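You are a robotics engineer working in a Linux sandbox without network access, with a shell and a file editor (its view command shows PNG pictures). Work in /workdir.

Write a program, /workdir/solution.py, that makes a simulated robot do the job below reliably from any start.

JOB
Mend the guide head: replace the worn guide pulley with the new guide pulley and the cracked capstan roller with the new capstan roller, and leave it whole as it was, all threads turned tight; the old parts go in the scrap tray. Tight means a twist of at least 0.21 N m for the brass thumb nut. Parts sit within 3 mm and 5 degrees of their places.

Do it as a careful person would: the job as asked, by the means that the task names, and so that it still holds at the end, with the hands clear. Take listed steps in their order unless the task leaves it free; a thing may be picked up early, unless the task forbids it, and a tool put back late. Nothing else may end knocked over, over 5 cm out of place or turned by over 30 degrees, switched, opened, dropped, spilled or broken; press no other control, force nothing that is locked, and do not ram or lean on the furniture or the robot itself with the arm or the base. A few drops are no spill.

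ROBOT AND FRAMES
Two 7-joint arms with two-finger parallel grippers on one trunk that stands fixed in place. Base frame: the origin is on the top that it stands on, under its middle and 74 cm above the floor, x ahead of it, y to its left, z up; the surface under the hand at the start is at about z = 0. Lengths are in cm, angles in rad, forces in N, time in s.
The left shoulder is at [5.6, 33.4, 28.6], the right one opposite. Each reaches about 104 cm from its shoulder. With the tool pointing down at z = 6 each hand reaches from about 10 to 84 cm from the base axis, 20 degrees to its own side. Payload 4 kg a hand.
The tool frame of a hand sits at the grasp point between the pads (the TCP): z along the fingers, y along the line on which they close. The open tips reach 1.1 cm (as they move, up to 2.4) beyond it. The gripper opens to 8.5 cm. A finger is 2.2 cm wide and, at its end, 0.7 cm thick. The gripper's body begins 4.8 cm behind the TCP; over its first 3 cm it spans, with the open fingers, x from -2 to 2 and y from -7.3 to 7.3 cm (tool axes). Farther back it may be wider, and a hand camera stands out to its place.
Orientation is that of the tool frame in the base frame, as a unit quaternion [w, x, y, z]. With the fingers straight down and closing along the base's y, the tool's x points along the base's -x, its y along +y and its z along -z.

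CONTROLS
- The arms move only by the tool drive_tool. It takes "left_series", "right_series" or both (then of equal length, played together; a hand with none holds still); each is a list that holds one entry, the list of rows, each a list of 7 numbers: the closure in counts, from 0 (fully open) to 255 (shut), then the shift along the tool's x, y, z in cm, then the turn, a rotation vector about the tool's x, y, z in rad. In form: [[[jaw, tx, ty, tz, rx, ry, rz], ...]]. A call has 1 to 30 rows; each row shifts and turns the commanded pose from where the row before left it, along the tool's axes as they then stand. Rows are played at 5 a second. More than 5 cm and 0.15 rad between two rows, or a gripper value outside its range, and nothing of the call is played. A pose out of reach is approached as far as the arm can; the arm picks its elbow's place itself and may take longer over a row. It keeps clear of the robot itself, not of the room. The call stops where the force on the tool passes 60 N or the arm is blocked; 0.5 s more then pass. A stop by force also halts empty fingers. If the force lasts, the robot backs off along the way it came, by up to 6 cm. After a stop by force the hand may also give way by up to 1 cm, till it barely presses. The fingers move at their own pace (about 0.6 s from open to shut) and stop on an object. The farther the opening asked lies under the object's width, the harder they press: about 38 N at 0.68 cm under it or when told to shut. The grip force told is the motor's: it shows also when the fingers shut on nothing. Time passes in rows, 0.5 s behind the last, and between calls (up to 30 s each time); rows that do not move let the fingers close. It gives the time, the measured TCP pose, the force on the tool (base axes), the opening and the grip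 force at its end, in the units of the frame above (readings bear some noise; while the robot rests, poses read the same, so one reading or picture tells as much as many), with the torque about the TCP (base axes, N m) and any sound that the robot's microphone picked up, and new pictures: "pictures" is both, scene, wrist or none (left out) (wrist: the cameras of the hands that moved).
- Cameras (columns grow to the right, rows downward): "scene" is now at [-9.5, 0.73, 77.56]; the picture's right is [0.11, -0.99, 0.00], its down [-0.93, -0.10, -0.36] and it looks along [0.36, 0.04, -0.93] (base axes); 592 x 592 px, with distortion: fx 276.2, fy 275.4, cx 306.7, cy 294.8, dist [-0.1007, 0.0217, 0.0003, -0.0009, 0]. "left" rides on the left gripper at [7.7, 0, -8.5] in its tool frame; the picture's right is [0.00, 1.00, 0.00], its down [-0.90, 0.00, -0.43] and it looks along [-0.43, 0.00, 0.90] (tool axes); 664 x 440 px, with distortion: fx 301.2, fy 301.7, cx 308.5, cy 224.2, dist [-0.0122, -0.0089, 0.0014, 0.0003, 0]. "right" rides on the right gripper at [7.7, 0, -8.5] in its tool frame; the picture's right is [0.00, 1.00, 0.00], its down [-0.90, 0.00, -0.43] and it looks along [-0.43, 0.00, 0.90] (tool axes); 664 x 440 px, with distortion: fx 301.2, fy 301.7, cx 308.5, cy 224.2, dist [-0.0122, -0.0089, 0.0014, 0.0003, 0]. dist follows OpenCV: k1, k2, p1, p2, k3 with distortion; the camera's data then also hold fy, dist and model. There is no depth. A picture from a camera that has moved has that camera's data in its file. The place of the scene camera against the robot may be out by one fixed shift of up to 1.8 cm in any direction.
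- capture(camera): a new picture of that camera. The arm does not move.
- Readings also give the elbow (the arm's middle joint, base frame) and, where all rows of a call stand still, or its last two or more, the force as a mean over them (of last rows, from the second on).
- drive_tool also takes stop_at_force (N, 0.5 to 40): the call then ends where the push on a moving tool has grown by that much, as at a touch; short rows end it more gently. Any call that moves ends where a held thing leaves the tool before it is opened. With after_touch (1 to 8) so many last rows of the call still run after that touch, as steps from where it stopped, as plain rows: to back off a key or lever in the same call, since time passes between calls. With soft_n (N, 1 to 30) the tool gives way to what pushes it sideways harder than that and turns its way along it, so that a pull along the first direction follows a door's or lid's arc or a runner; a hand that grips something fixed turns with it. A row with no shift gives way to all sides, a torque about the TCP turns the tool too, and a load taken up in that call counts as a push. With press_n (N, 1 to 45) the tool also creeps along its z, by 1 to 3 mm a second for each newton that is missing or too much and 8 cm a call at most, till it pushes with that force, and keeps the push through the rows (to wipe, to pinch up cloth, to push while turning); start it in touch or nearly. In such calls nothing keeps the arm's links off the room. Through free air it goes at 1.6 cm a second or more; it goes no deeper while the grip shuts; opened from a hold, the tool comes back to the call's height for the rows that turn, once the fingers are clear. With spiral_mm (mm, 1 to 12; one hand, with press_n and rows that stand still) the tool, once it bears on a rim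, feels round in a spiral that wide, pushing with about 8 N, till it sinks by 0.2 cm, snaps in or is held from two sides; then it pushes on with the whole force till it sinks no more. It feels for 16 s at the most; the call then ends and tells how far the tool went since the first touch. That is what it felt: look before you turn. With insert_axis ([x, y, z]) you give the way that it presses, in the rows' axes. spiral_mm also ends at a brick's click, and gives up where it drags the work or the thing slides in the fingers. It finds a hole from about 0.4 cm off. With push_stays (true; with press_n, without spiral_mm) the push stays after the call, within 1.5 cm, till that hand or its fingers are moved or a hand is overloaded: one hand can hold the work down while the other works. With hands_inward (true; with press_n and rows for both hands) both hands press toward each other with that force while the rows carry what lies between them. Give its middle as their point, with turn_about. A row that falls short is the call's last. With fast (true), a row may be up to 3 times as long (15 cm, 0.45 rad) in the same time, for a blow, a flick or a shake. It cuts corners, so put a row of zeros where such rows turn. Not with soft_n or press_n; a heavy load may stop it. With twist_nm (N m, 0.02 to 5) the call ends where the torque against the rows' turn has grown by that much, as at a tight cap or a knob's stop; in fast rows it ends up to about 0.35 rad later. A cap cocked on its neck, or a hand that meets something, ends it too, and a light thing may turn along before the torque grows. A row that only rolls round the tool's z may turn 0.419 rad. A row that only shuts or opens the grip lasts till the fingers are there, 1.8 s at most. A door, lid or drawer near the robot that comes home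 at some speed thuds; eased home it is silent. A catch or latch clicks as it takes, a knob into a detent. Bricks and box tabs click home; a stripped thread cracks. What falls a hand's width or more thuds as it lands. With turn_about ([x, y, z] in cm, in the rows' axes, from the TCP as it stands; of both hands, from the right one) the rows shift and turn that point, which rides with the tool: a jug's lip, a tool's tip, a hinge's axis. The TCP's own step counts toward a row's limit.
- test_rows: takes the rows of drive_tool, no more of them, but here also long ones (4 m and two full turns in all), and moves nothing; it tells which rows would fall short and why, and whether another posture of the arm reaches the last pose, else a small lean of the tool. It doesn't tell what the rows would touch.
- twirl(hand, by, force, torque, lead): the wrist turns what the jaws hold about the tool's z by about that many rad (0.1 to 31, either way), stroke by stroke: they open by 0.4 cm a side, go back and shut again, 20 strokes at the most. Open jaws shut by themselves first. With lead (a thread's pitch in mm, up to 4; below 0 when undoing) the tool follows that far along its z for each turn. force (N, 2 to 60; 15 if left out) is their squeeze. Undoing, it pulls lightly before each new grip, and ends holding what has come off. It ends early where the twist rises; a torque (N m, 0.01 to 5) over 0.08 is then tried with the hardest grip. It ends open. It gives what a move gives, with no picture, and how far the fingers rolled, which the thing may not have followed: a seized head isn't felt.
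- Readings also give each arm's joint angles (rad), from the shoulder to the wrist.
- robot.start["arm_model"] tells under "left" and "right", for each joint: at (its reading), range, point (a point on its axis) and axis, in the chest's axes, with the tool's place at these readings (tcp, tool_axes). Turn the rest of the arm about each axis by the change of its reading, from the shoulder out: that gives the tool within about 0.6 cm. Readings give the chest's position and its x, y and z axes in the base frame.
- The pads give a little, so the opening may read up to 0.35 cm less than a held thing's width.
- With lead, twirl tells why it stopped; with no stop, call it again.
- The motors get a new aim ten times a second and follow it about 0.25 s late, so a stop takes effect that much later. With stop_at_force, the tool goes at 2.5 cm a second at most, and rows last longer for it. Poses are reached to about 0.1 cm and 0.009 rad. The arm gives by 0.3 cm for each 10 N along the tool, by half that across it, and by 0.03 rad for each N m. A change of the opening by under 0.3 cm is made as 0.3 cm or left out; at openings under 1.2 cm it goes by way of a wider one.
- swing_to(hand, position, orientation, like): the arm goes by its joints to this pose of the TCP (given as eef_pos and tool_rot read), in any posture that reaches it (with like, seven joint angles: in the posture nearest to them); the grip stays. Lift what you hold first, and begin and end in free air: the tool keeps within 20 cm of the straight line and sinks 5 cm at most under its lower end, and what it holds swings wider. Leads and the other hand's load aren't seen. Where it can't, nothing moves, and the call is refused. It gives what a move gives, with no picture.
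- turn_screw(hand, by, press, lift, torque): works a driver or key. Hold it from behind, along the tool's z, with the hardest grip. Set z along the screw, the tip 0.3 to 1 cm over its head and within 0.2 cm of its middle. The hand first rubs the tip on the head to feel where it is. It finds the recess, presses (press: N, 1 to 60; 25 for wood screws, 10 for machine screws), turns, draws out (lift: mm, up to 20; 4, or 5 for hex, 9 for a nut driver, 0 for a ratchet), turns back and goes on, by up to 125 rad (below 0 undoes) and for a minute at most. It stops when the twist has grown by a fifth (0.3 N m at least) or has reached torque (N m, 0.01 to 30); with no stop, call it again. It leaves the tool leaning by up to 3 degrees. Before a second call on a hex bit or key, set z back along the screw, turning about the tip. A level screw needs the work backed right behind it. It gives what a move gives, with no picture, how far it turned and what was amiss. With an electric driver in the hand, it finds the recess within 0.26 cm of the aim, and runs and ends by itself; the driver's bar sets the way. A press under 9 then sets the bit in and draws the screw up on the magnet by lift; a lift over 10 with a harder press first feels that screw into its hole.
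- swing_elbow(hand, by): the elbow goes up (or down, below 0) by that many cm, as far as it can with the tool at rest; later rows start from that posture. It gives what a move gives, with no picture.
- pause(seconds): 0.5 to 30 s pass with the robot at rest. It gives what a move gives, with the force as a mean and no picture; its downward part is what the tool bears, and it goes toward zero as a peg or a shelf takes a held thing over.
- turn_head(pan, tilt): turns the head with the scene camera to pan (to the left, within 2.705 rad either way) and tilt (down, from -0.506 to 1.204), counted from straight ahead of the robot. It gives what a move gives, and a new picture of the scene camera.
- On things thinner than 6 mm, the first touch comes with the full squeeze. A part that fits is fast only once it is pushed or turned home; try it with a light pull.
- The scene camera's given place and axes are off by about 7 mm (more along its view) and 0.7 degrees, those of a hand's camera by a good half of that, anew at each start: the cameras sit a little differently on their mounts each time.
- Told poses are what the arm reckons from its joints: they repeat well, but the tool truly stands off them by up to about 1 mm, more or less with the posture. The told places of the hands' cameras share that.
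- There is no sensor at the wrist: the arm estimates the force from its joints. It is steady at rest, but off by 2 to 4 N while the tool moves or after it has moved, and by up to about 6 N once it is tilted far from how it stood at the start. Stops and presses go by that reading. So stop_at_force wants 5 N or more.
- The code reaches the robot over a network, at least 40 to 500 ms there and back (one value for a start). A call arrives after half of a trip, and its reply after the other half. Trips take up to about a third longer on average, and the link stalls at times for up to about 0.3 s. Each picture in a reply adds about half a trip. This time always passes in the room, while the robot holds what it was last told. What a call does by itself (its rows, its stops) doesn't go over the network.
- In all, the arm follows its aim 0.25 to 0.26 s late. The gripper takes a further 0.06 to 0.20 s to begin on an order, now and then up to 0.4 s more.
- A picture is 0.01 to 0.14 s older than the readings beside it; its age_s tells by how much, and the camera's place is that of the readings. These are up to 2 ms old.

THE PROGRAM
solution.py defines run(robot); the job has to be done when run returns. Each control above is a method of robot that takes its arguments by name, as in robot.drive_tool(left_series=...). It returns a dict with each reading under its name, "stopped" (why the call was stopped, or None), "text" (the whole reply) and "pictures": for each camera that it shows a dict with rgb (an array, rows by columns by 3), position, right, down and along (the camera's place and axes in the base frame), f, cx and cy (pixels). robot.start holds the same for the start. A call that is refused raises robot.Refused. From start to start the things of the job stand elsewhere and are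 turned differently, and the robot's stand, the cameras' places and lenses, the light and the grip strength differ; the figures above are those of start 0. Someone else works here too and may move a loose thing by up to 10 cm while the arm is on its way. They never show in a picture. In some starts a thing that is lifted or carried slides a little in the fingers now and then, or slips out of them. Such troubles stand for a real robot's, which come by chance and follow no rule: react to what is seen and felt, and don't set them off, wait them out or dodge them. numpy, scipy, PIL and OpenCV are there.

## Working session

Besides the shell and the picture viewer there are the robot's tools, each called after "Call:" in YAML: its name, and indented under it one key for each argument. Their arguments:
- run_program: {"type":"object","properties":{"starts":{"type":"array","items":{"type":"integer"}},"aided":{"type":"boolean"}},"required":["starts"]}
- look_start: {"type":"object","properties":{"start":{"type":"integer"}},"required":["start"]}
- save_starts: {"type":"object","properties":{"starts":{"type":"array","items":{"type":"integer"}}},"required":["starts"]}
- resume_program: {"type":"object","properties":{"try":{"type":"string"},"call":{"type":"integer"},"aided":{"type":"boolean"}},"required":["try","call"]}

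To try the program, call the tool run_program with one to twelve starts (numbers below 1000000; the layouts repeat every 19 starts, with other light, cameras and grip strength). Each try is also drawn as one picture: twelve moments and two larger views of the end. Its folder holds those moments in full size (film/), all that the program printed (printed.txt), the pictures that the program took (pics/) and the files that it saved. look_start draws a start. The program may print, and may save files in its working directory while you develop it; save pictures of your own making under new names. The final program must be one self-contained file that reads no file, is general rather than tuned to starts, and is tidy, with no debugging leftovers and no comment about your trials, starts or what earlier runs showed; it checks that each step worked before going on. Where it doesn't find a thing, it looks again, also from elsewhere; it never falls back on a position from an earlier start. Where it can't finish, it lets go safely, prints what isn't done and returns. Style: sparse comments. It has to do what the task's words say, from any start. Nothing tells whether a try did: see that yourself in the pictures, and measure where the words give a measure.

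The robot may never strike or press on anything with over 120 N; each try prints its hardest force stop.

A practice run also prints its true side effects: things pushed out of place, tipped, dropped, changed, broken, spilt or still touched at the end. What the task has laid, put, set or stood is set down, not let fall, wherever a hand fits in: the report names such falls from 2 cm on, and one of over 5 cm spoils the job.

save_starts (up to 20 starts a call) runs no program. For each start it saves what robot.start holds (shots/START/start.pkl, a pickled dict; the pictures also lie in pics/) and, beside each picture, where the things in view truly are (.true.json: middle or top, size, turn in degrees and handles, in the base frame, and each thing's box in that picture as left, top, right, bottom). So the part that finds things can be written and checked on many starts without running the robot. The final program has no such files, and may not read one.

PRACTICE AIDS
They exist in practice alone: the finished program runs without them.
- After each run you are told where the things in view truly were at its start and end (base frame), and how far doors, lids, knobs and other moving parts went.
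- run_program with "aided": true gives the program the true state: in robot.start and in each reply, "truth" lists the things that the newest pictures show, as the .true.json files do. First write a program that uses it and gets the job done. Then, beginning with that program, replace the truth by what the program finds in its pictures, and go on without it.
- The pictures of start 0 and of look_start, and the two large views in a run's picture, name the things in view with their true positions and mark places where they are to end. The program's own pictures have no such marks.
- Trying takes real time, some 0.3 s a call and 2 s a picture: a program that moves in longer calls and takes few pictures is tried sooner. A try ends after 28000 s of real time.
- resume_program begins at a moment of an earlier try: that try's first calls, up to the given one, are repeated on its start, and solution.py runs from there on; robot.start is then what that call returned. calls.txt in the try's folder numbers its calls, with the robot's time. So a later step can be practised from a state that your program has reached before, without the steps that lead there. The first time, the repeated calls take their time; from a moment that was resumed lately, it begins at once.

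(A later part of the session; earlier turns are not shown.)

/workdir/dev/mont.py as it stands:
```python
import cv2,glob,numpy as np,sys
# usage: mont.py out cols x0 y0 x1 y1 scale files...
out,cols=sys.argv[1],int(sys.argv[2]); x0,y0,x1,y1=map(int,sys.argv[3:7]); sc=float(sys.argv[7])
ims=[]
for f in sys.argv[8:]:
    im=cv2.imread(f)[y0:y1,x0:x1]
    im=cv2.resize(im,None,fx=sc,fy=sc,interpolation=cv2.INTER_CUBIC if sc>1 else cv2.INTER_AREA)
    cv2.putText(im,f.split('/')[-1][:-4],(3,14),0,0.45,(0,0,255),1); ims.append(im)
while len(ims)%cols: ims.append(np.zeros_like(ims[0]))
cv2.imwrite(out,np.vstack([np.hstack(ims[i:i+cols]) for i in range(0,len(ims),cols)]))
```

View /workdir/pics/m.png

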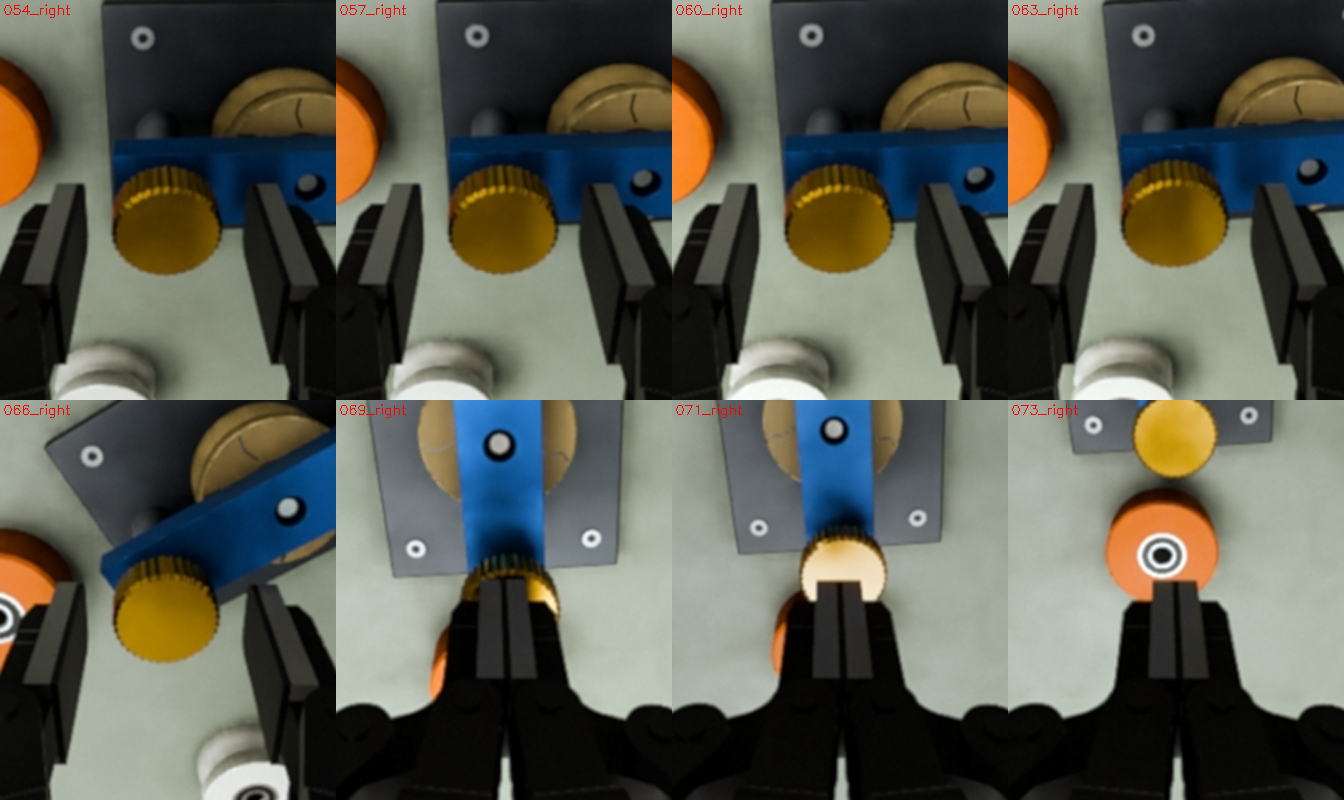

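```bash
cd /workdir; cat > dev/lib1.py <<'E'
import numpy as np, cv2, pickle, time
from scipy.spatial.transform import Rotation as Rot
np.set_printoptions(precision=2, suppress=True, linewidth=200)
D=np.pi/180
def down(yaw):
    c, s = np.cos(yaw), np.sin(yaw)
    return np.array([[-c, -s, 0], [-s, c, 0], [0, 0, -1.0]])
def jawfor(w): return int(np.clip(round(255*(1-w/8.5)),0,255))
class Arm:
    def __init__(self, robot, hand, jaw=0):
        self.robot, self.hand = robot, hand
        self.jaw = jaw
        self.note(robot.start); self.sync()
    def sync(self): self.cp, self.cR = self.p.copy(), self.R.copy()
    def note(self, r):
        self.r = r
        h = self.hand
        self.p = np.array(r[h + '_eef_pos'], float)
        w, x, y, z = r[h + '_tool_rot']
        self.R = Rot.from_quat([x, y, z, w]).as_matrix()
        self.width = r[h + '_width']; self.force = np.array(r[h + '_force']); self.grip = r[h+'_grip_force']; self.moment=np.array(r[h+'_moment'])
        self.q=np.array(r[h+'_joint angles'])
        return r
    @property
    def yaw(self): return np.arctan2(-self.R[1,0],-self.R[0,0])
    def rows(self, p, R, step=4.5, turn=0.14):
        d = np.array(p, float) - self.cp
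        rv = Rot.from_matrix(self.cR.T @ R).as_rotvec()
        n = max(1, int(np.ceil(max(np.linalg.norm(d) / step, np.linalg.norm(rv) / turn))))
        out = []
        for i in range(n):
            Ri = self.cR @ Rot.from_rotvec(rv * i / n).as_matrix()
            out.append([self.jaw] + list(map(float, Ri.T @ d / n)) + list(map(float, rv / n)))
        return out
    def drive(self, rows, **kw):
        for i in range(0, len(rows), 30):
            r = self.note(self.robot.drive_tool(**{self.hand + '_series': [rows[i:i + 30]]}, **kw))
            if r['stopped'] or 'press_n' in kw or 'soft_n' in kw:
                self.sync()
                if r['stopped']: print('  STOPPED', r['stopped']); break
            else:
                for row in rows[i:i+30]:
                    self.cp = self.cp + self.cR @ np.array(row[1:4]); self.cR = self.cR @ Rot.from_rotvec(row[4:]).as_matrix()
        return r
    def log(self,tag):
        extra=[l for l in self.r['text'].split('\n') if not l.startswith(('t:','left','right','chest','head','stopped'))]
        print(f"{tag:8s} t{self.r['t']:.1f} p{self.p} yaw {self.yaw/D:.1f} tilt {self.R[:2,2]/D} F{self.force} M{self.moment} w{self.width} g{self.grip} q7 {self.q[6]}",*extra)
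    def go(self, p, yaw=None, step=4.5, jaw=None, tag='go', **kw):
        if jaw is not None: self.jaw = jaw
        R = self.cR if yaw is None else down(yaw)
        r = self.drive(self.rows(p, R, step), **kw)
        if tag: self.log(tag)
        return r
    def roll(self, dyaw, dz=0, per=0.41, tag='roll', **kw):
        n=int(np.ceil(abs(dyaw)/per))
        r=self.drive([[self.jaw,0,0,-dz/n,0,0,-dyaw/n]]*n,**kw)
        if tag: self.log(tag)
        return r
    def setjaw(self, jaw, tag='jaw'):
        self.jaw = jaw
        r = self.drive([[jaw, 0, 0, 0, 0, 0, 0]])
        if tag: self.log(tag)
        return r
    def snap(self): return self.robot.capture(camera=self.hand)
def things(r, name):
    return [t for t in r['truth'] if t['name'] == name and 'centre' in t]
def tr(r,*names): print('   TRUE',[(n[:6],t['centre'],t['yaw'],t['tilt'],t['foot_top_z']) for n in names for t in things(r,n)])
def short(r):
    return ' | '.join(l for l in r['text'].split('\n') if not l.startswith(('left','chest','head','right_elbow','right_joint','right joints')))
E
cat > solution.py <<'E'
import sys,time; sys.path.insert(0,'/workdir/dev')
from lib1 import *
def run(robot):
    A = Arm(robot,'right')
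    A.go([30.5,-5,14],0,jaw=jawfor(4.0))
    A.snap()
    A.roll(-150*D)
    A.go([30.5,-5,7.2],-150*D,step=2)
    for k in range(12):
        A.setjaw(jawfor(2.5),tag='shut' if k<2 else None)
        r=A.roll(180*D,dz=0.05); tr(r,'brass thumb nut','guide head plate')
        A.setjaw(jawfor(3.7),tag=None)
        A.roll(-180*D,tag='back' if k<2 else None)
    A.setjaw(jawfor(2.5))
    for k in range(6):
        r=A.roll(30*D,dz=0.01); tr(r,'brass thumb nut','guide head plate')
    for k in range(5):
        r=A.go(A.cp+[0,0,0.12]); tr(r,'brass thumb nut','guide head plate')
    A.snap()
E
```

```text
(no output)
```

Call:
run_program:
  starts: [0]
  aided: true

```text
start 0: the program ran to its end; ended at 112 s after 65 calls; force stops 0; side effects: gh nut is still touched; picture: runs/005_start0/film.png
truly, at the start (base frame, cm): guide pulley middle [30.5, 10.8, 2.3], turned -90.0 degrees; capstan roller middle [30.3, -11.5, 1.1], turned -94.0 degrees; guide pulley middle [44.6, -7.6, 1.1], turned 57.0 degrees; bridge bar middle [30.5, 5.0, 4.1], turned -90.0 degrees; brass thumb nut middle [30.5, 15.0, 5.3], turned -90.0 degrees; brass thumb nut middle [30.5, -5.0, 5.3], turned -90.0 degrees; worn guide pulley middle [30.5, -0.8, 2.3], turned -90.0 degrees; cracked capstan roller middle [30.5, 5.0, 2.3], turned -90.0 degrees; scrap tray top [31.0, 29.0, 0.4], turned -90.0 degrees; scrap tray middle [31.0, 29.0, 1.8], turned -90.0 degrees; clamp knob middle [34.0, 51.5, 1.0], turned 0.0 degrees; unpolished connector middle [24.0, 47.1, 3.6], turned -90.0 degrees; guide head plate middle [30.5, 5.0, 2.7], turned -90.0 degrees; leaflet middle [61.6, 2.1, 13.3], turned -96.0 degrees; unpolished connector middle [24.0, 56.7, 3.6], turned -90.0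 degrees; brass collar middle [34.0, 60.5, 0.6], turned 0.0 degrees
truly, at the end (base frame, cm): guide pulley middle [30.5, 10.8, 2.3], turned -90.0 degrees; capstan roller middle [30.3, -11.5, 1.1], turned -94.0 degrees; guide pulley middle [44.6, -7.6, 1.1], turned 57.0 degrees; bridge bar middle [30.5, 5.0, 4.1], turned -90.0 degrees; brass thumb nut middle [30.4, 15.0, 5.3], turned -90.0 degrees; brass thumb nut middle [30.4, -5.0, 6.6], turned 75.0 degrees; worn guide pulley middle [30.6, -0.8, 2.3], turned -89.0 degrees; cracked capstan roller middle [30.5, 5.0, 2.3], turned -90.0 degrees; scrap tray top [31.0, 29.0, 0.4], turned -90.0 degrees; guide head plate middle [30.5, 5.0, 2.7], turned -90.0 degrees; scrap tray middle [31.0, 29.0, 1.8], turned -90.0 degrees; leaflet middle [61.6, 2.1, 13.3], turned -96.0 degrees; clamp knob middle [34.0, 51.5, 1.0], turned 0.0 degrees; unpolished connector middle [24.0, 47.1, 3.6], turned -90.0 degrees; unpolished connector middle [24.0, 56.7, 3.6], turned -90.0 degrees; brass collar middle [34.0, 60.5, 0.6], turned 0.0 degrees
M[-0.16 -0.04  0.15] w2.69 g18.6 q7 1.539
   TRUE [('brass ', [30.4, 15.0, 5.3], -89.0, 0, [4.6, 6.1]), ('brass ', [30.6, -5.0, 6.0], -15.0, 0, [5.2, 6.7]), ('guide ', [30.5, 5.0, 2.7], -89.0, 0, [0.0, 5.3])]
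roll     t106.4 p[30.58 -5.04  8.25] yaw -29.9 tilt [ 0.3 -0.2] F[ 3.3 -1.2  2.1] M[-0.32  0.19  0.24] w2.69 g18.3 q7 1.911
   TRUE [('brass ', [30.4, 15.0, 5.3], -90.0, 0, [4.6, 6.1]), ('brass ', [30.5, -5.0, 6.0], 15.0, 0, [5.2, 6.7]), ('guide ', [30.5, 5.0, 2.7], -90.0, 0, [0.0, 5.3])]
roll     t107.4 p[30.6  -5.01  8.26] yaw 0.3 tilt [0.11 0.  ] F[3.8 0.3 2.1] M[-0.06 -0.11  0.22] w2.69 g18.0 q7 2.327
   TRUE [('brass ', [30.4, 15.0, 5.3], -90.0, 0, [4.6, 6.1]), ('brass ', [30.5, -5.0, 6.0], 46.0, 0, [5.2, 6.7]), ('guide ', [30.5, 5.0, 2.7], -90.0, 0, [0.0, 5.3])]
roll     t108.4 p[30.58 -4.99  8.26] yaw 30.2 tilt [0.3 0.2] F[3.3 1.4 1.6] M[-0.28 -0.2   0.14] w2.69 g18.3 q7 2.7
   TRUE [('brass ', [30.4, 15.0, 5.3], -90.0, 0, [4.6, 6.1]), ('brass ', [30.5, -5.0, 6.0], 76.0, 0, [5.2, 6.7]), ('guide ', [30.5, 5.0, 2.7], -90.0, 0, [0.0, 5.3])]
go       t109.2 p[30.59 -4.97  8.36] yaw 30.2 tilt [0.3 0.2] F[4.1 0.9 1.8] M[-0.24 -0.16  0.13] w2.69 g19.0 q7 2.698
   TRUE [('brass ', [30.4, 15.0, 5.3], -90.0, 0, [4.6, 6.1]), ('brass ', [30.5, -5.0, 6.1], 76.0, 0, [5.3, 6.8]), ('guide ', [30.5, 5.0, 2.7], -90.0, 0, [0.0, 5.3])]
go       t110.0 p[30.43 -5.    8.47] yaw 30.1 tilt [0.08 0.14] F[-0.7  0.3  0.6] M[-0.12 -0.31  0.11] w2.69 g18.6 q7 2.698
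   TRUE [('brass ', [30.4, 15.0, 5.3], -90.0, 0, [4.6, 6.1]), ('brass ', [30.4, -5.0, 6.2], 75.0, 0, [5.4, 6.9]), ('guide ', [30.5, 5.0, 2.7], -90.0, 0, [0.0, 5.3])]
go       t110.7 p[30.46 -4.99  8.6 ] yaw 29.9 tilt [0.19 0.17] F[0.9 1.  1.4] M[-0.23 -0.02  0.08] w2.69 g19.0 q7 2.697
   TRUE [('brass ', [30.4, 15.0, 5.3], -90.0, 0, [4.6, 6.1]), ('brass ', [30.4, -5.0, 6.3], 75.0, 0, [5.5, 7.1]), ('guide ', [30.5, 5.0, 2.7], -90.0, 0, [0.0, 5.3])]
go       t111.5 p[30.47 -5.    8.77] yaw 29.9 tilt [0.05 0.25] F[-0.1  1.1  0.8] M[-0.3  -0.23  0.02] w2.69 g18.4 q7 2.697
   TRUE [('brass ', [30.4, 15.0, 5.3], -90.0, 0, [4.6, 6.1]), ('brass ', [30.4, -5.0, 6.5], 75.0, 0, [5.7, 7.3]), ('guide ', [30.5, 5.0, 2.7], -90.0, 0, [0.0, 5.3])]
go       t112.2 p[30.49 -4.98  8.88] yaw 29.9 tilt [0.05 0.25] F[0.6 1.1 1.3] M[-0.27 -0.08  0.17] w2.69 g18.6 q7 2.698
   TRUE [('brass ', [30.4, 15.0, 5.3], -90.0, 0, [4.6, 6.1]), ('brass ', [30.4, -5.0, 6.6], 75.0, 0, [5.8, 7.4]), ('guide ', [30.5, 5.0, 2.7], -90.0, 0, [0.0, 5.3])]
```

```bash
cd /workdir; cat $(ls -d runs/* | tail -1)/printed.txt | sed "s/('brass ', \[30.5, 15.0, 5.3\], -90.0, 0, \[4.6, 6.1\]), //"
```

```text
go       t2.5 p[30.61 -4.99 14.08] yaw -0.0 tilt [0.   0.11] F[1.1 0.4 2.1] M[-0.15  0.07  0.21] w4.03 g0.0 q7 2.119
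roll     t6.0 p[30.51 -5.06 14.09] yaw -150.0 tilt [0.11 0.03] F[0.9 1.6 1.9] M[-0.28  0.14  0.13] w4.03 g0.0 q7 0.602
go       t7.4 p[30.49 -5.    7.15] yaw -150.0 tilt [ 0.14 -0.08] F[0.  0.2 1.3] M[-0.11  0.03  0.35] w4.03 g0.0 q7 0.719
shut     t8.3 p[30.49 -4.99  7.19] yaw -150.0 tilt [0.11 0.03] F[-0.2  0.2  1.6] M[-0.13 -0.02  0.29] w2.77 g18.6 q7 0.719
roll     t10.9 p[30.53 -5.04  7.12] yaw 30.0 tilt [0.22 0.06] F[1.2 2.3 1.3] M[-0.1  -0.18  0.2 ] w2.69 g17.7 q7 1.998
   TRUE [('brass ', [30.5, 14.9, 5.3], -90.0, 0, [4.6, 6.1]), ('brass ', [30.5, -5.1, 5.4], 74.0, 0, [4.6, 6.1]), ('guide ', [30.5, 4.9, 2.7], -90.0, 0, [0.0, 5.3])]
back     t14.8 p[30.49 -4.95  7.34] yaw -150.2 tilt [-0.17  0.19] F[0.  1.1 1.6] M[-0.35 -0.08  0.19] w3.72 g0.0 q7 0.253
shut     t15.7 p[30.51 -5.01  7.33] yaw -149.8 tilt [-0.14  0.08] F[1.2 0.  2.3] M[-0.21  0.    0.1 ] w2.69 g18.7 q7 0.257
roll     t18.5 p[30.54 -5.12  7.37] yaw 30.3 tilt [0.11 0.03] F[-2.  -1.2  1.4] M[-0.5  -0.06  0.13] w2.69 g17.4 q7 1.824
   TRUE [('brass ', [30.5, 14.9, 5.3], -90.0, 0, [4.6, 6.1]), ('brass ', [30.6, -5.1, 5.4], -105.0, 0, [4.7, 6.2]), ('guide ', [30.6, 4.9, 2.7], -90.0, 0, [0.0, 5.3])]
back     t22.4 p[30.46 -5.02  7.45] yaw -150.0 tilt [-0.17  0.19] F[0.4 0.2 1.7] M[-0.19  0.15 -0.05] w3.72 g0.1 q7 0.166
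roll     t26.4 p[30.45 -4.99  7.43] yaw 30.0 tilt [-0.11 -0.03] F[-3.3 -0.6  1.9] M[-0.13 -0.07  0.11] w2.69 g19.3 q7 1.874
   TRUE [('brass ', [30.4, -5.0, 5.5], 75.0, 0, [4.7, 6.2]), ('guide ', [30.4, 5.0, 2.7], -90.0, 0, [0.0, 5.3])]
roll     t34.9 p[30.48 -5.16  7.54] yaw 30.1 tilt [ 0.25 -0.05] F[-1.9 -2.   2.2] M[-0.37 -0.06  0.16] w2.69 g18.4 q7 1.792
   TRUE [('brass ', [30.5, 14.9, 5.3], -90.0, 0, [4.6, 6.1]), ('brass ', [30.6, -5.1, 5.5], -105.0, 0, [4.8, 6.3]), ('guide ', [30.6, 4.9, 2.7], -90.0, 0, [0.0, 5.3])]
roll     t42.8 p[30.49 -4.97  7.55] yaw 30.4 tilt [-0.03  0.11] F[-3.2  0.6  1.3] M[-0.09 -0.01  0.19] w2.69 g18.4 q7 1.866
   TRUE [('brass ', [30.4, -5.0, 5.6], 76.0, 0, [4.8, 6.3]), ('guide ', [30.4, 5.0, 2.7], -90.0, 0, [0.0, 5.3])]
roll     t50.3 p[30.54 -5.13  7.68] yaw 30.1 tilt [ 0.14 -0.08] F[-2.1 -2.6  1.4] M[-0.17  0.08  0.11] w2.69 g18.3 q7 1.796
   TRUE [('brass ', [30.5, 14.9, 5.3], -89.0, 0, [4.6, 6.1]), ('brass ', [30.7, -5.1, 5.6], -105.0, 0, [4.9, 6.4]), ('guide ', [30.6, 4.9, 2.7], -89.0, 0, [0.0, 5.3])]
roll     t58.3 p[30.44 -5.02  7.76] yaw 30.1 tilt [0. 0.] F[-1.3 -1.   1.9] M[-0.11  0.1   0.11] w2.69 g18.3 q7 1.817
   TRUE [('brass ', [30.4, 14.9, 5.3], -90.0, 0, [4.6, 6.1]), ('brass ', [30.3, -5.1, 5.7], 75.0, 0, [4.9, 6.4]), ('guide ', [30.4, 4.9, 2.7], -90.0, 0, [0.0, 5.3])]
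roll     t66.4 p[30.5  -5.17  7.86] yaw 30.2 tilt [-0.05 -0.25] F[-2.5 -5.1  1.8] M[-0.33  0.09  0.18] w2.69 g18.8 q7 1.81
   TRUE [('brass ', [30.5, 14.9, 5.3], -89.0, 0, [4.6, 6.1]), ('brass ', [30.7, -5.1, 5.7], -105.0, 0, [5.0, 6.5]), ('guide ', [30.6, 4.9, 2.7], -89.0, 0, [0.0, 5.3])]
roll     t74.4 p[30.53 -5.04  7.9 ] yaw 30.1 tilt [0.08 0.14] F[-2.5  0.3  1.6] M[-0.26 -0.23  0.19] w2.69 g18.0 q7 1.803
   TRUE [('brass ', [30.4, 14.9, 5.3], -90.0, 0, [4.6, 6.1]), ('brass ', [30.4, -5.1, 5.8], 75.0, 0, [5.0, 6.5]), ('guide ', [30.4, 4.9, 2.7], -90.0, 0, [0.0, 5.3])]
roll     t81.8 p[30.53 -5.19  7.98] yaw 30.1 tilt [ 0.03 -0.11] F[-1.8 -1.5  1.9] M[-0.26  0.06  0.13] w2.69 g18.2 q7 1.806
   TRUE [('brass ', [30.5, 14.9, 5.3], -89.0, 0, [4.6, 6.1]), ('brass ', [30.7, -5.1, 5.8], -105.0, 0, [5.1, 6.6]), ('guide ', [30.6, 4.9, 2.7], -89.0, 0, [0.0, 5.3])]
roll     t89.3 p[30.47 -4.99  8.05] yaw 30.1 tilt [0.19 0.17] F[-0.7  0.5  2.1] M[-0.24  0.24  0.15] w2.69 g18.4 q7 1.805
   TRUE [('brass ', [30.4, 14.9, 5.3], -90.0, 0, [4.6, 6.1]), ('brass ', [30.4, -5.1, 5.9], 75.0, 0, [5.1, 6.6]), ('guide ', [30.4, 4.9, 2.7], -90.0, 0, [0.0, 5.3])]
roll     t96.6 p[30.57 -5.17  8.16] yaw 30.3 tilt [ 0.03 -0.11] F[-0.7 -4.8  2.1] M[-0.23 -0.03  0.07] w2.69 g18.4 q7 1.815
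   TRUE [('brass ', [30.5, 14.9, 5.3], -89.0, 0, [4.6, 6.1]), ('brass ', [30.7, -5.1, 5.9], -105.0, 0, [5.2, 6.7]), ('guide ', [30.6, 4.9, 2.7], -89.0, 0, [0.0, 5.3])]
jaw      t102.3 p[30.59 -5.09  8.23] yaw -150.2 tilt [0.22 0.06] F[ 1.  -2.5  4.8] M[-0.04 -0.25  0.15] w2.69 g18.6 q7 0.499
roll     t103.5 p[30.59 -5.09  8.23] yaw -119.9 tilt [ 0.33 -0.34] F[ 2.5 -1.9  2.2] M[-0.17 -0.11  0.16] w2.69 g18.2 q7 0.724
   TRUE [('brass ', [30.4, 15.0, 5.3], -89.0, 0, [4.6, 6.1]), ('brass ', [30.7, -5.0, 6.0], -75.0, 0, [5.2, 6.7]), ('guide ', [30.6, 5.0, 2.7], -89.0, 0, [0.0, 5.3])]
roll     t104.5 p[30.64 -5.11  8.23] yaw -90.0 tilt [0.32 0.  ] F[ 2.6 -1.5  1.5] M[-0.3  -0.14  0.28] w2.69 g18.7 q7 1.115
   TRUE [('brass ', [30.4, 15.0, 5.3], -89.0, 0, [4.6, 6.1]), ('brass ', [30.7, -5.0, 6.0], -45.0, 0, [5.2, 6.7]), ('guide ', [30.6, 5.0, 2.7], -89.0, 0, [0.0, 5.3])]
roll     t105.5 p[30.64 -5.09  8.23] yaw -60.3 tilt [0.21 0.14] F[ 3.8 -2.3  1. ] M[-0.16 -0.04  0.15] w2.69 g18.6 q7 1.539
   TRUE [('brass ', [30.4, 15.0, 5.3], -89.0, 0, [4.6, 6.1]), ('brass ', [30.6, -5.0, 6.0], -15.0, 0, [5.2, 6.7]), ('guide ', [30.5, 5.0, 2.7], -89.0, 0, [0.0, 5.3])]
roll     t106.4 p[30.58 -5.04  8.25] yaw -29.9 tilt [ 0.3 -0.2] F[ 3.3 -1.2  2.1] M[-0.32  0.19  0.24] w2.69 g18.3 q7 1.911
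   TRUE [('brass ', [30.4, 15.0, 5.3], -90.0, 0, [4.6, 6.1]), ('brass ', [30.5, -5.0, 6.0], 15.0, 0, [5.2, 6.7]), ('guide ', [30.5, 5.0, 2.7], -90.0, 0, [0.0, 5.3])]
roll     t107.4 p[30.6  -5.01  8.26] yaw 0.3 tilt [0.11 0.  ] F[3.8 0.3 2.1] M[-0.06 -0.11  0.22] w2.69 g18.0 q7 2.327
   TRUE [('brass ', [30.4, 15.0, 5.3], -90.0, 0, [4.6, 6.1]), ('brass ', [30.5, -5.0, 6.0], 46.0, 0, [5.2, 6.7]), ('guide ', [30.5, 5.0, 2.7], -90.0, 0, [0.0, 5.3])]
roll     t108.4 p[30.58 -4.99  8.26] yaw 30.2 tilt [0.3 0.2] F[3.3 1.4 1.6] M[-0.28 -0.2   0.14] w2.69 g18.3 q7 2.7
   TRUE [('brass ', [30.4, 15.0, 5.3], -90.0, 0, [4.6, 6.1]), ('brass ', [30.5, -5.0, 6.0], 76.0, 0, [5.2, 6.7]), ('guide ', [30.5, 5.0, 2.7], -90.0, 0, [0.0, 5.3])]
go       t109.2 p[30.59 -4.97  8.36] yaw 30.2 tilt [0.3 0.2] F[4.1 0.9 1.8] M[-0.24 -0.16  0.13] w2.69 g19.0 q7 2.698
   TRUE [('brass ', [30.4, 15.0, 5.3], -90.0, 0, [4.6, 6.1]), ('brass ', [30.5, -5.0, 6.1], 76.0, 0, [5.3, 6.8]), ('guide ', [30.5, 5.0, 2.7], -90.0, 0, [0.0, 5.3])]
go       t110.0 p[30.43 -5.    8.47] yaw 30.1 tilt [0.08 0.14] F[-0.7  0.3  0.6] M[-0.12 -0.31  0.11] w2.69 g18.6 q7 2.698
   TRUE [('brass ', [30.4, 15.0, 5.3], -90.0, 0, [4.6, 6.1]), ('brass ', [30.4, -5.0, 6.2], 75.0, 0, [5.4, 6.9]), ('guide ', [30.5, 5.0, 2.7], -90.0, 0, [0.0, 5.3])]
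go       t110.7 p[30.46 -4.99  8.6 ] yaw 29.9 tilt [0.19 0.17] F[0.9 1.  1.4] M[-0.23 -0.02  0.08] w2.69 g19.0 q7 2.697
   TRUE [('brass ', [30.4, 15.0, 5.3], -90.0, 0, [4.6, 6.1]), ('brass ', [30.4, -5.0, 6.3], 75.0, 0, [5.5, 7.1]), ('guide ', [30.5, 5.0, 2.7], -90.0, 0, [0.0, 5.3])]
go       t111.5 p[30.47 -5.    8.77] yaw 29.9 tilt [0.05 0.25] F[-0.1  1.1  0.8] M[-0.3  -0.23  0.02] w2.69 g18.4 q7 2.697
   TRUE [('brass ', [30.4, 15.0, 5.3], -90.0, 0, [4.6, 6.1]), ('brass ', [30.4, -5.0, 6.5], 75.0, 0, [5.7, 7.3]), ('guide ', [30.5, 5.0, 2.7], -90.0, 0, [0.0, 5.3])]
go       t112.2 p[30.49 -4.98  8.88] yaw 29.9 tilt [0.05 0.25] F[0.6 1.1 1.3] M[-0.27 -0.08  0.17] w2.69 g18.6 q7 2.698
   TRUE [('brass ', [30.4, 15.0, 5.3], -90.0, 0, [4.6, 6.1]), ('brass ', [30.4, -5.0, 6.6], 75.0, 0, [5.8, 7.4]), ('guide ', [30.5, 5.0, 2.7], -90.0, 0, [0.0, 5.3])]
```

```bash
cd /workdir; cat >> dev/lib1.py <<'E'
def rollrows(jaw,dyaw,dz=0):
    n=int(np.ceil(abs(dyaw)/0.41)); return [[jaw,0,0,-dz/n,0,0,-dyaw/n]]*n
def still(jaw,n=1): return [[jaw,0,0,0,0,0,0]]*n
E
cat > solution.py <<'E'
import sys,time; sys.path.insert(0,'/workdir/dev')
from lib1 import *
def run(robot):
    A = Arm(robot,'right',jawfor(2.5))
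    A.go([30.5,-5,11],0); A.snap()
    A.go([19,-5,10],0)
    A.go([19,-5,3.2],0)
    r=A.go([19,-5,2.0],0,step=0.15,stop_at_force=6); tr(r,'brass thumb nut')
    A.setjaw(jawfor(4))
    A.go([19,-5,10],0); A.snap()
    A.go([30.5,-5,12],0); A.snap()
    A.go([30.5,15,14],0); r=A.snap(); tr(r,'brass thumb nut')
    n=max(things(r,'brass thumb nut'),key=lambda t:t['centre'][1])['centre']
    A.roll(-150*D)
    A.go([n[0],n[1],7.2],-150*D,step=2)
    S,O=jawfor(2.5),jawfor(3.7)
    for k in range(12):
        r=A.drive(still(S)+rollrows(S,180*D,0.05)+still(S)+still(O)+rollrows(O,-180*D)); A.log('stroke'); print('    cmd',A.cp)
    tr(r,'brass thumb nut')
    A.setjaw(S); r=A.roll(150*D,0.05); tr(r,'brass thumb nut')
    A.go(A.cp+[0,0,0.5],step=0.2)
    A.go([30.5,15,11],0)
    A.go([19,15,10],0)
    A.go([19,15,3.2],0)
    r=A.go([19,15,2.0],0,step=0.15,stop_at_force=6); tr(r,'brass thumb nut')
    A.setjaw(jawfor(4))
    A.go([19,15,14],0)
    A.go([30.5,5,14],0); r=A.snap()
    A.roll(-90*D); r=A.snap(); tr(r,'bridge bar')
    b=things(r,'bridge bar')[0]; yaw=b['yaw']*D; c=b['centre']
    A.go([c[0],c[1],7],yaw)
    A.go([c[0],c[1],6.0],yaw,step=0.3)
    A.setjaw(255); A.snap()
    for k in range(4):
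        r=A.go(A.cp+[0,0,0.3],step=0.15); tr(r,'bridge bar')
    A.go(A.cp+[0,0,2],step=1); A.snap()
    A.go([41,12,9.2],yaw); A.snap()
E
```

```text
(no output)
```

Call:
resume_program:
  try: "005_start0"
  call: 65
  aided: true

```text
start 0: the program ran to its end; ended at 228 s after 51 calls; force stops 0; side effects: gh bridge is still touched; picture: runs/006_start0/film.png
truly, at the start (base frame, cm): guide pulley middle [30.5, 10.8, 2.3], turned -90.0 degrees; capstan roller middle [30.3, -11.5, 1.1], turned -94.0 degrees; guide pulley middle [44.6, -7.6, 1.1], turned 57.0 degrees; bridge bar middle [30.5, 5.0, 4.1], turned -90.0 degrees; brass thumb nut middle [30.5, 15.0, 5.3], turned -90.0 degrees; brass thumb nut middle [30.5, -5.0, 5.3], turned -90.0 degrees; worn guide pulley middle [30.5, -0.8, 2.3], turned -90.0 degrees; cracked capstan roller middle [30.5, 5.0, 2.3], turned -90.0 degrees; scrap tray top [31.0, 29.0, 0.4], turned -90.0 degrees; scrap tray middle [31.0, 29.0, 1.8], turned -90.0 degrees; clamp knob middle [34.0, 51.5, 1.0], turned 0.0 degrees; unpolished connector middle [24.0, 47.1, 3.6], turned -90.0 degrees; guide head plate middle [30.5, 5.0, 2.7], turned -90.0 degrees; leaflet middle [61.6, 2.1, 13.3], turned -96.0 degrees; unpolished connector middle [24.0, 56.7, 3.6], turned -90.0 degrees; brass collar middle [34.0, 60.5, 0.6], turned 0.0 degrees
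truly, at the end (base frame, cm): guide pulley middle [30.6, 10.7, 2.3], turned -90.0 degrees; capstan roller middle [30.3, -11.5, 1.1], turned -94.0 degrees; guide pulley middle [44.6, -7.6, 1.1], turned 57.0 degrees; bridge bar middle [41.0, 12.1, 7.2], turned -90.0 degrees; brass thumb nut middle [19.0, 15.0, 0.8], turned 45.0 degrees; brass thumb nut middle [18.9, -5.0, 0.8], turned 45.0 degrees; worn guide pulley middle [30.6, -0.9, 2.3], turned -90.0 degrees; cracked capstan roller middle [30.6, 4.9, 2.3], turned -90.0 degrees; scrap tray top [31.0, 29.0, 0.4], turned -90.0 degrees; guide head plate middle [30.6, 4.9, 2.7], turned -90.0 degrees; scrap tray middle [31.0, 29.0, 1.8], turned -90.0 degrees; leaflet middle [61.6, 2.1, 13.3], turned -96.0 degrees; clamp knob middle [34.0, 51.5, 1.0], turned 0.0 degrees; unpolished connector middle [24.0, 47.1, 3.6], turned -90.0 degrees; unpolished connector middle [24.0, 56.7, 3.6], turned -90.0 degrees; brass collar middle [34.0, 60.5, 0.6], turned 0.0 degrees
23] F[ 0.3 -0.4  2.4] M[-0.13 -0.22 -0.01] w2.69 g18.0 q7 1.241
go       t210.5 p[19.   15.    3.47] yaw 0.0 tilt [ 0.23 -0.23] F[0.6 0.5 1.6] M[-0.35  0.02 -0.04] w2.69 g18.7 q7 1.176
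  STOPPED stopped in row 8 (right hand): the force on the tool changed by as much as was asked; the commanded pose now lies on the row's line, as far along as the tool got
go       t212.7 p[19.04 14.98  2.87] yaw -0.1 tilt [ 0.11 -0.23] F[0.1 1.  1.8] M[-0.35 -0.02  0.04] w2.69 g18.0 q7 1.171
   TRUE [('brass ', [19.0, 15.0, 0.8], 45.0, 1, [0.0, 1.5]), ('brass ', [18.9, -5.0, 0.8], 45.0, 0, [0.0, 1.5])]
jaw      t213.6 p[19.04 14.99  2.86] yaw -0.1 tilt [ 0.11 -0.23] F[0.2 1.4 1.3] M[-0.35 -0.03  0.03] w4.03 g0.0 q7 1.171
go       t214.9 p[18.98 15.02 14.07] yaw -0.1 tilt [ 0.11 -0.11] F[1.7 1.3 1.7] M[-0.47  0.17  0.01] w4.03 g0.0 q7 1.286
go       t216.4 p[30.53  4.98 14.01] yaw 0.1 tilt [0. 0.] F[0.2 0.8 2.3] M[-0.25  0.01  0.27] w4.03 g0.1 q7 1.548
roll     t218.3 p[30.45  5.01 13.94] yaw -90.1 tilt [-0.   -0.16] F[-0.7 -0.3  1.4] M[-0.14 -0.17  0.12] w4.03 g0.1 q7 0.703
   TRUE [('bridge', [30.6, 4.9, 4.1], -90.0, 0, [3.6, 4.6])]
go       t219.3 p[30.58  4.84  6.93] yaw -89.8 tilt [-0.08 -0.24] F[-0.2  2.   2. ] M[-0.41 -0.19  0.13] w4.03 g0.0 q7 0.735
go       t220.7 p[30.6   4.92  5.9 ] yaw -89.8 tilt [-0.08 -0.08] F[1.  0.7 1.7] M[-0.19  0.04  0.17] w4.03 g0.2 q7 0.738
jaw      t221.8 p[30.6   4.91  6.01] yaw -89.8 tilt [-0.08 -0.08] F[1.  0.8 1.7] M[-0.09  0.01  0.14] w2.41 g37.9 q7 0.738
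go       t223.1 p[30.59  4.89  6.18] yaw -89.8 tilt [-0.08 -0.08] F[ 1.   0.6 -0.8] M[-0.09 -0.08  0.09] w2.41 g38.0 q7 0.737
   TRUE [('bridge', [30.6, 4.9, 4.3], -90.0, 0, [3.8, 4.8])]
go       t224.0 p[30.6   4.9   6.54] yaw -89.8 tilt [-0.08 -0.08] F[-0.1  1.3  0. ] M[-0.35 -0.29 -0.01] w2.41 g37.7 q7 0.735
   TRUE [('bridge', [30.6, 4.9, 4.6], -90.0, 0, [4.1, 5.2])]
go       t225.0 p[30.58  4.89  6.82] yaw -89.8 tilt [-0.24 -0.08] F[-0.1  0.3 -0.7] M[-0.14 -0.31  0.04] w2.41 g37.9 q7 0.756
   TRUE [('bridge', [30.6, 4.9, 4.9], -90.0, 0, [4.4, 5.4])]
go       t225.9 p[30.6   4.89  7.19] yaw -89.8 tilt [-0.08 -0.08] F[ 0.  -0.3  0.3] M[-0.15 -0.2  -0.1 ] w2.41 g37.6 q7 0.752
   TRUE [('bridge', [30.6, 4.9, 5.3], -90.0, 0, [4.8, 5.8])]
go       t227.1 p[30.63  4.91  9.22] yaw -89.8 tilt [-0.08 -0.08] F[ 0.6  2.3 -0.4] M[-0.45  0.05  0.09] w2.41 g37.4 q7 0.74
go       t228.4 p[41.03 12.06  9.09] yaw -89.9 tilt [-0.32 -0.16] F[0.3 0.7 0.3] M[-0.24  0.04  0.11] w2.41 g37.4 q7 0.785
```

```bash
cd /workdir; R=$(ls -d runs/* | tail -1); head -45 $R/printed.txt | cut -c1-170;  python3 dev/mont.py pics/m.png 3 100 0 560 440 1 $R/pics/*right.png
```

```text
go       t113.7 p[30.54 -5.09 11.  ] yaw -0.0 tilt [-0.23  0.  ] F[0.3 0.2 1.4] M[-0.14  0.03  0.17] w2.69 g19.1 q7 2.285
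go       t115.3 p[18.97 -5.14  9.97] yaw 0.1 tilt [-0.11  0.11] F[-0.2  0.7  1.2] M[-0.25 -0.13  0.31] w2.69 g18.4 q7 2.002
go       t116.3 p[19.   -5.03  3.16] yaw 0.1 tilt [-0.11 -0.  ] F[ 0.8 -0.5  1.3] M[-0.14 -0.07  0.18] w2.69 g18.7 q7 1.974
  STOPPED stopped in row 3 (right hand): the force on the tool changed by as much as was asked; the commanded pose now lies on the row's line, as far along as the tool go
go       t117.5 p[19.02 -5.06  3.03] yaw 0.1 tilt [-0.11  0.11] F[0.8 0.8 3.1] M[-0.1  -0.05  0.17] w2.69 g18.0 q7 1.974
   TRUE [('brass ', [30.4, 15.0, 5.3], -90.0, 0, [4.6, 6.1]), ('brass ', [18.9, -5.0, 0.8], 45.0, 0, [0.0, 1.5])]
jaw      t118.8 p[19.02 -5.05  3.03] yaw 0.1 tilt [-0.11  0.11] F[0.9 0.9 2.9] M[-0.12 -0.03  0.17] w4.03 g0.1 q7 1.974
go       t119.8 p[18.99 -4.99 10.02] yaw 0.1 tilt [ 0.11 -0.23] F[-0.2  1.2  2.6] M[-0.29 -0.3   0.13] w4.03 g0.0 q7 1.96
go       t121.0 p[30.52 -4.97 12.07] yaw 0.1 tilt [-0.23 -0.23] F[1.1 0.7 2.1] M[-0.16  0.21  0.07] w4.03 g0.2 q7 2.269
go       t122.7 p[30.52 15.05 13.91] yaw 0.1 tilt [ 0.   -0.57] F[1.  1.1 2.4] M[-0.31  0.13  0.1 ] w4.03 g0.1 q7 2.03
   TRUE [('brass ', [30.4, 15.0, 5.3], -90.0, 0, [4.6, 6.1]), ('brass ', [18.9, -5.0, 0.8], 45.0, 0, [0.0, 1.5])]
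roll     t125.5 p[30.49 15.1  13.95] yaw -150.2 tilt [ 0.17 -0.19] F[0.6 0.3 2.8] M[-0.1   0.03  0.14] w4.03 g0.0 q7 0.042
go       t126.9 p[30.43 15.01  7.05] yaw -150.0 tilt [ 0.09 -0.33] F[1.5 0.5 2.3] M[-0.26  0.09  0.22] w4.03 g0.0 q7 0.101
stroke   t132.9 p[30.37 15.01  7.26] yaw -150.0 tilt [-0.22 -0.06] F[ 1.3 -0.4  2.5] M[-0.11  0.04  0.29] w3.67 g0.1 q7 0.108
    cmd [30.4  15.    7.25]
stroke   t139.3 p[30.37 14.98  7.26] yaw -150.0 tilt [-0.11 -0.03] F[-0.6  2.   2. ] M[-0.55 -0.28  0.12] w3.72 g0.0 q7 0.106
    cmd [30.4 15.   7.3]
stroke   t145.2 p[30.39 15.04  7.36] yaw -150.2 tilt [ 0.09 -0.33] F[-1.   0.7  2.2] M[-0.14 -0.19  0.26] w3.67 g0.0 q7 0.096
    cmd [30.4  15.    7.35]
stroke   t151.2 p[30.38 15.    7.44] yaw -150.1 tilt [ 0.23 -0.41] F[0.8 1.  2. ] M[-0.27 -0.04  0.11] w3.72 g0.0 q7 0.094
    cmd [30.4 15.   7.4]
stroke   t157.2 p[30.39 15.03  7.51] yaw -150.0 tilt [ 0.17 -0.19] F[0.3 0.5 2.3] M[-0.17 -0.03  0.06] w3.67 g0.0 q7 0.101
    cmd [30.4  15.    7.45]
stroke   t163.5 p[30.34 15.05  7.6 ] yaw -150.2 tilt [-0.02 -0.36] F[-0.8  0.4  0.9] M[-0.25 -0.24  0.23] w3.72 g0.0 q7 0.094
    cmd [30.4 15.   7.5]
stroke   t169.7 p[30.37 15.06  7.64] yaw -150.1 tilt [-0.08 -0.14] F[-0.3  1.1  1.6] M[-0.15 -0.1   0.27] w3.72 g0.0 q7 0.101
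    cmd [30.4  15.    7.55]
stroke   t176.0 p[30.37 14.99  7.82] yaw -150.5 tilt [ 0.03 -0.11] F[ 0.3 -0.2  1.1] M[-0.09 -0.21  0.14] w3.72 g0.1 q7 0.094
    cmd [30.4 15.   7.6]
stroke   t182.1 p[30.36 14.98  7.87] yaw -150.2 tilt [0. 0.] F[-0.3  0.8  2.3] M[-0.44 -0.1   0.28] w3.72 g0.0 q7 0.103
    cmd [30.4  15.    7.65]
stroke   t188.2 p[30.34 15.01  7.89] yaw -150.0 tilt [-0.02 -0.36] F[0.3 0.4 1.8] M[-0.33 -0.05  0.21] w3.72 g0.0 q7 0.096
    cmd [30.4 15.   7.7]
stroke   t194.8 p[30.45 14.96  7.95] yaw -150.0 tilt [ 0.04 -0.58] F[0.5 1.  0.9] M[-0.41 -0.08  0.06] w3.75 g0.1 q7 0.096
    cmd [30.4  15.    7.75]
stroke   t201.1 p[30.39 14.97  8.11] yaw -150.0 tilt [-0.05 -0.25] F[-1.3  0.2  1.5] M[-0.01 -0.26  0.1 ] w3.72 g0.1 q7 0.101
    cmd [30.4 15.   7.8]
   TRUE [('brass ', [30.5, 14.9, 5.9], -105.0, 0, [5.2, 6.7]), ('brass ', [18.9, -5.0, 0.8], 45.0, 0, [0.0, 1.5])]
jaw      t202.4 p[30.48 14.9   8.05] yaw -150.2 tilt [-0.02 -0.36] F[ 0.1 -2.6  2.7] M[-0.17 -0.23  0.08] w2.69 g18.5 q7 0.096
roll     t205.5 p[30.55 14.95  8.15] yaw -0.1 tilt [ 0.46 -0.34] F[ 3.4 -0.2  2. ] M[-0.2  -0.02  0.27] w2.69 g18.6 q7 1.468
   TRUE [('brass ', [30.5, 14.9, 6.0], 45.0, 1, [5.3, 6.8]), ('brass ', [18.9, -5.0, 0.8], 45.0, 0, [0.0, 1.5])]
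go       t207.4 p[30.44 15.02  8.68] yaw -0.1 tilt [ 0.11 -0.23] F[ 1.   1.1 -0.1] M[-0.23  0.08  0.16] w2.69 g18.5 q7 1.475
go       t208.4 p[30.53 15.09 11.37] yaw -0.1 tilt [ 0.11 -0.23] F[-0.5  0.9  0.4] M[-0.18 -0.25  0.05] w2.69 g18.6 q7 1.499
go       t209.5 p[18.98 14.97 10.38] yaw -0.1 tilt [ 0.34 -0.23] F[ 0.3 -0.4  2.4] M[-0.13 -0.22 -0.01] w2.69 g18.0 q7 1.241
go       t210.5 p[19.   15.    3.47] yaw 0.0 tilt [ 0.23 -0.23] F[0.6 0.5 1.6] M[-0.35  0.02 -0.04] w2.69 g18.7 q7 1.176
```

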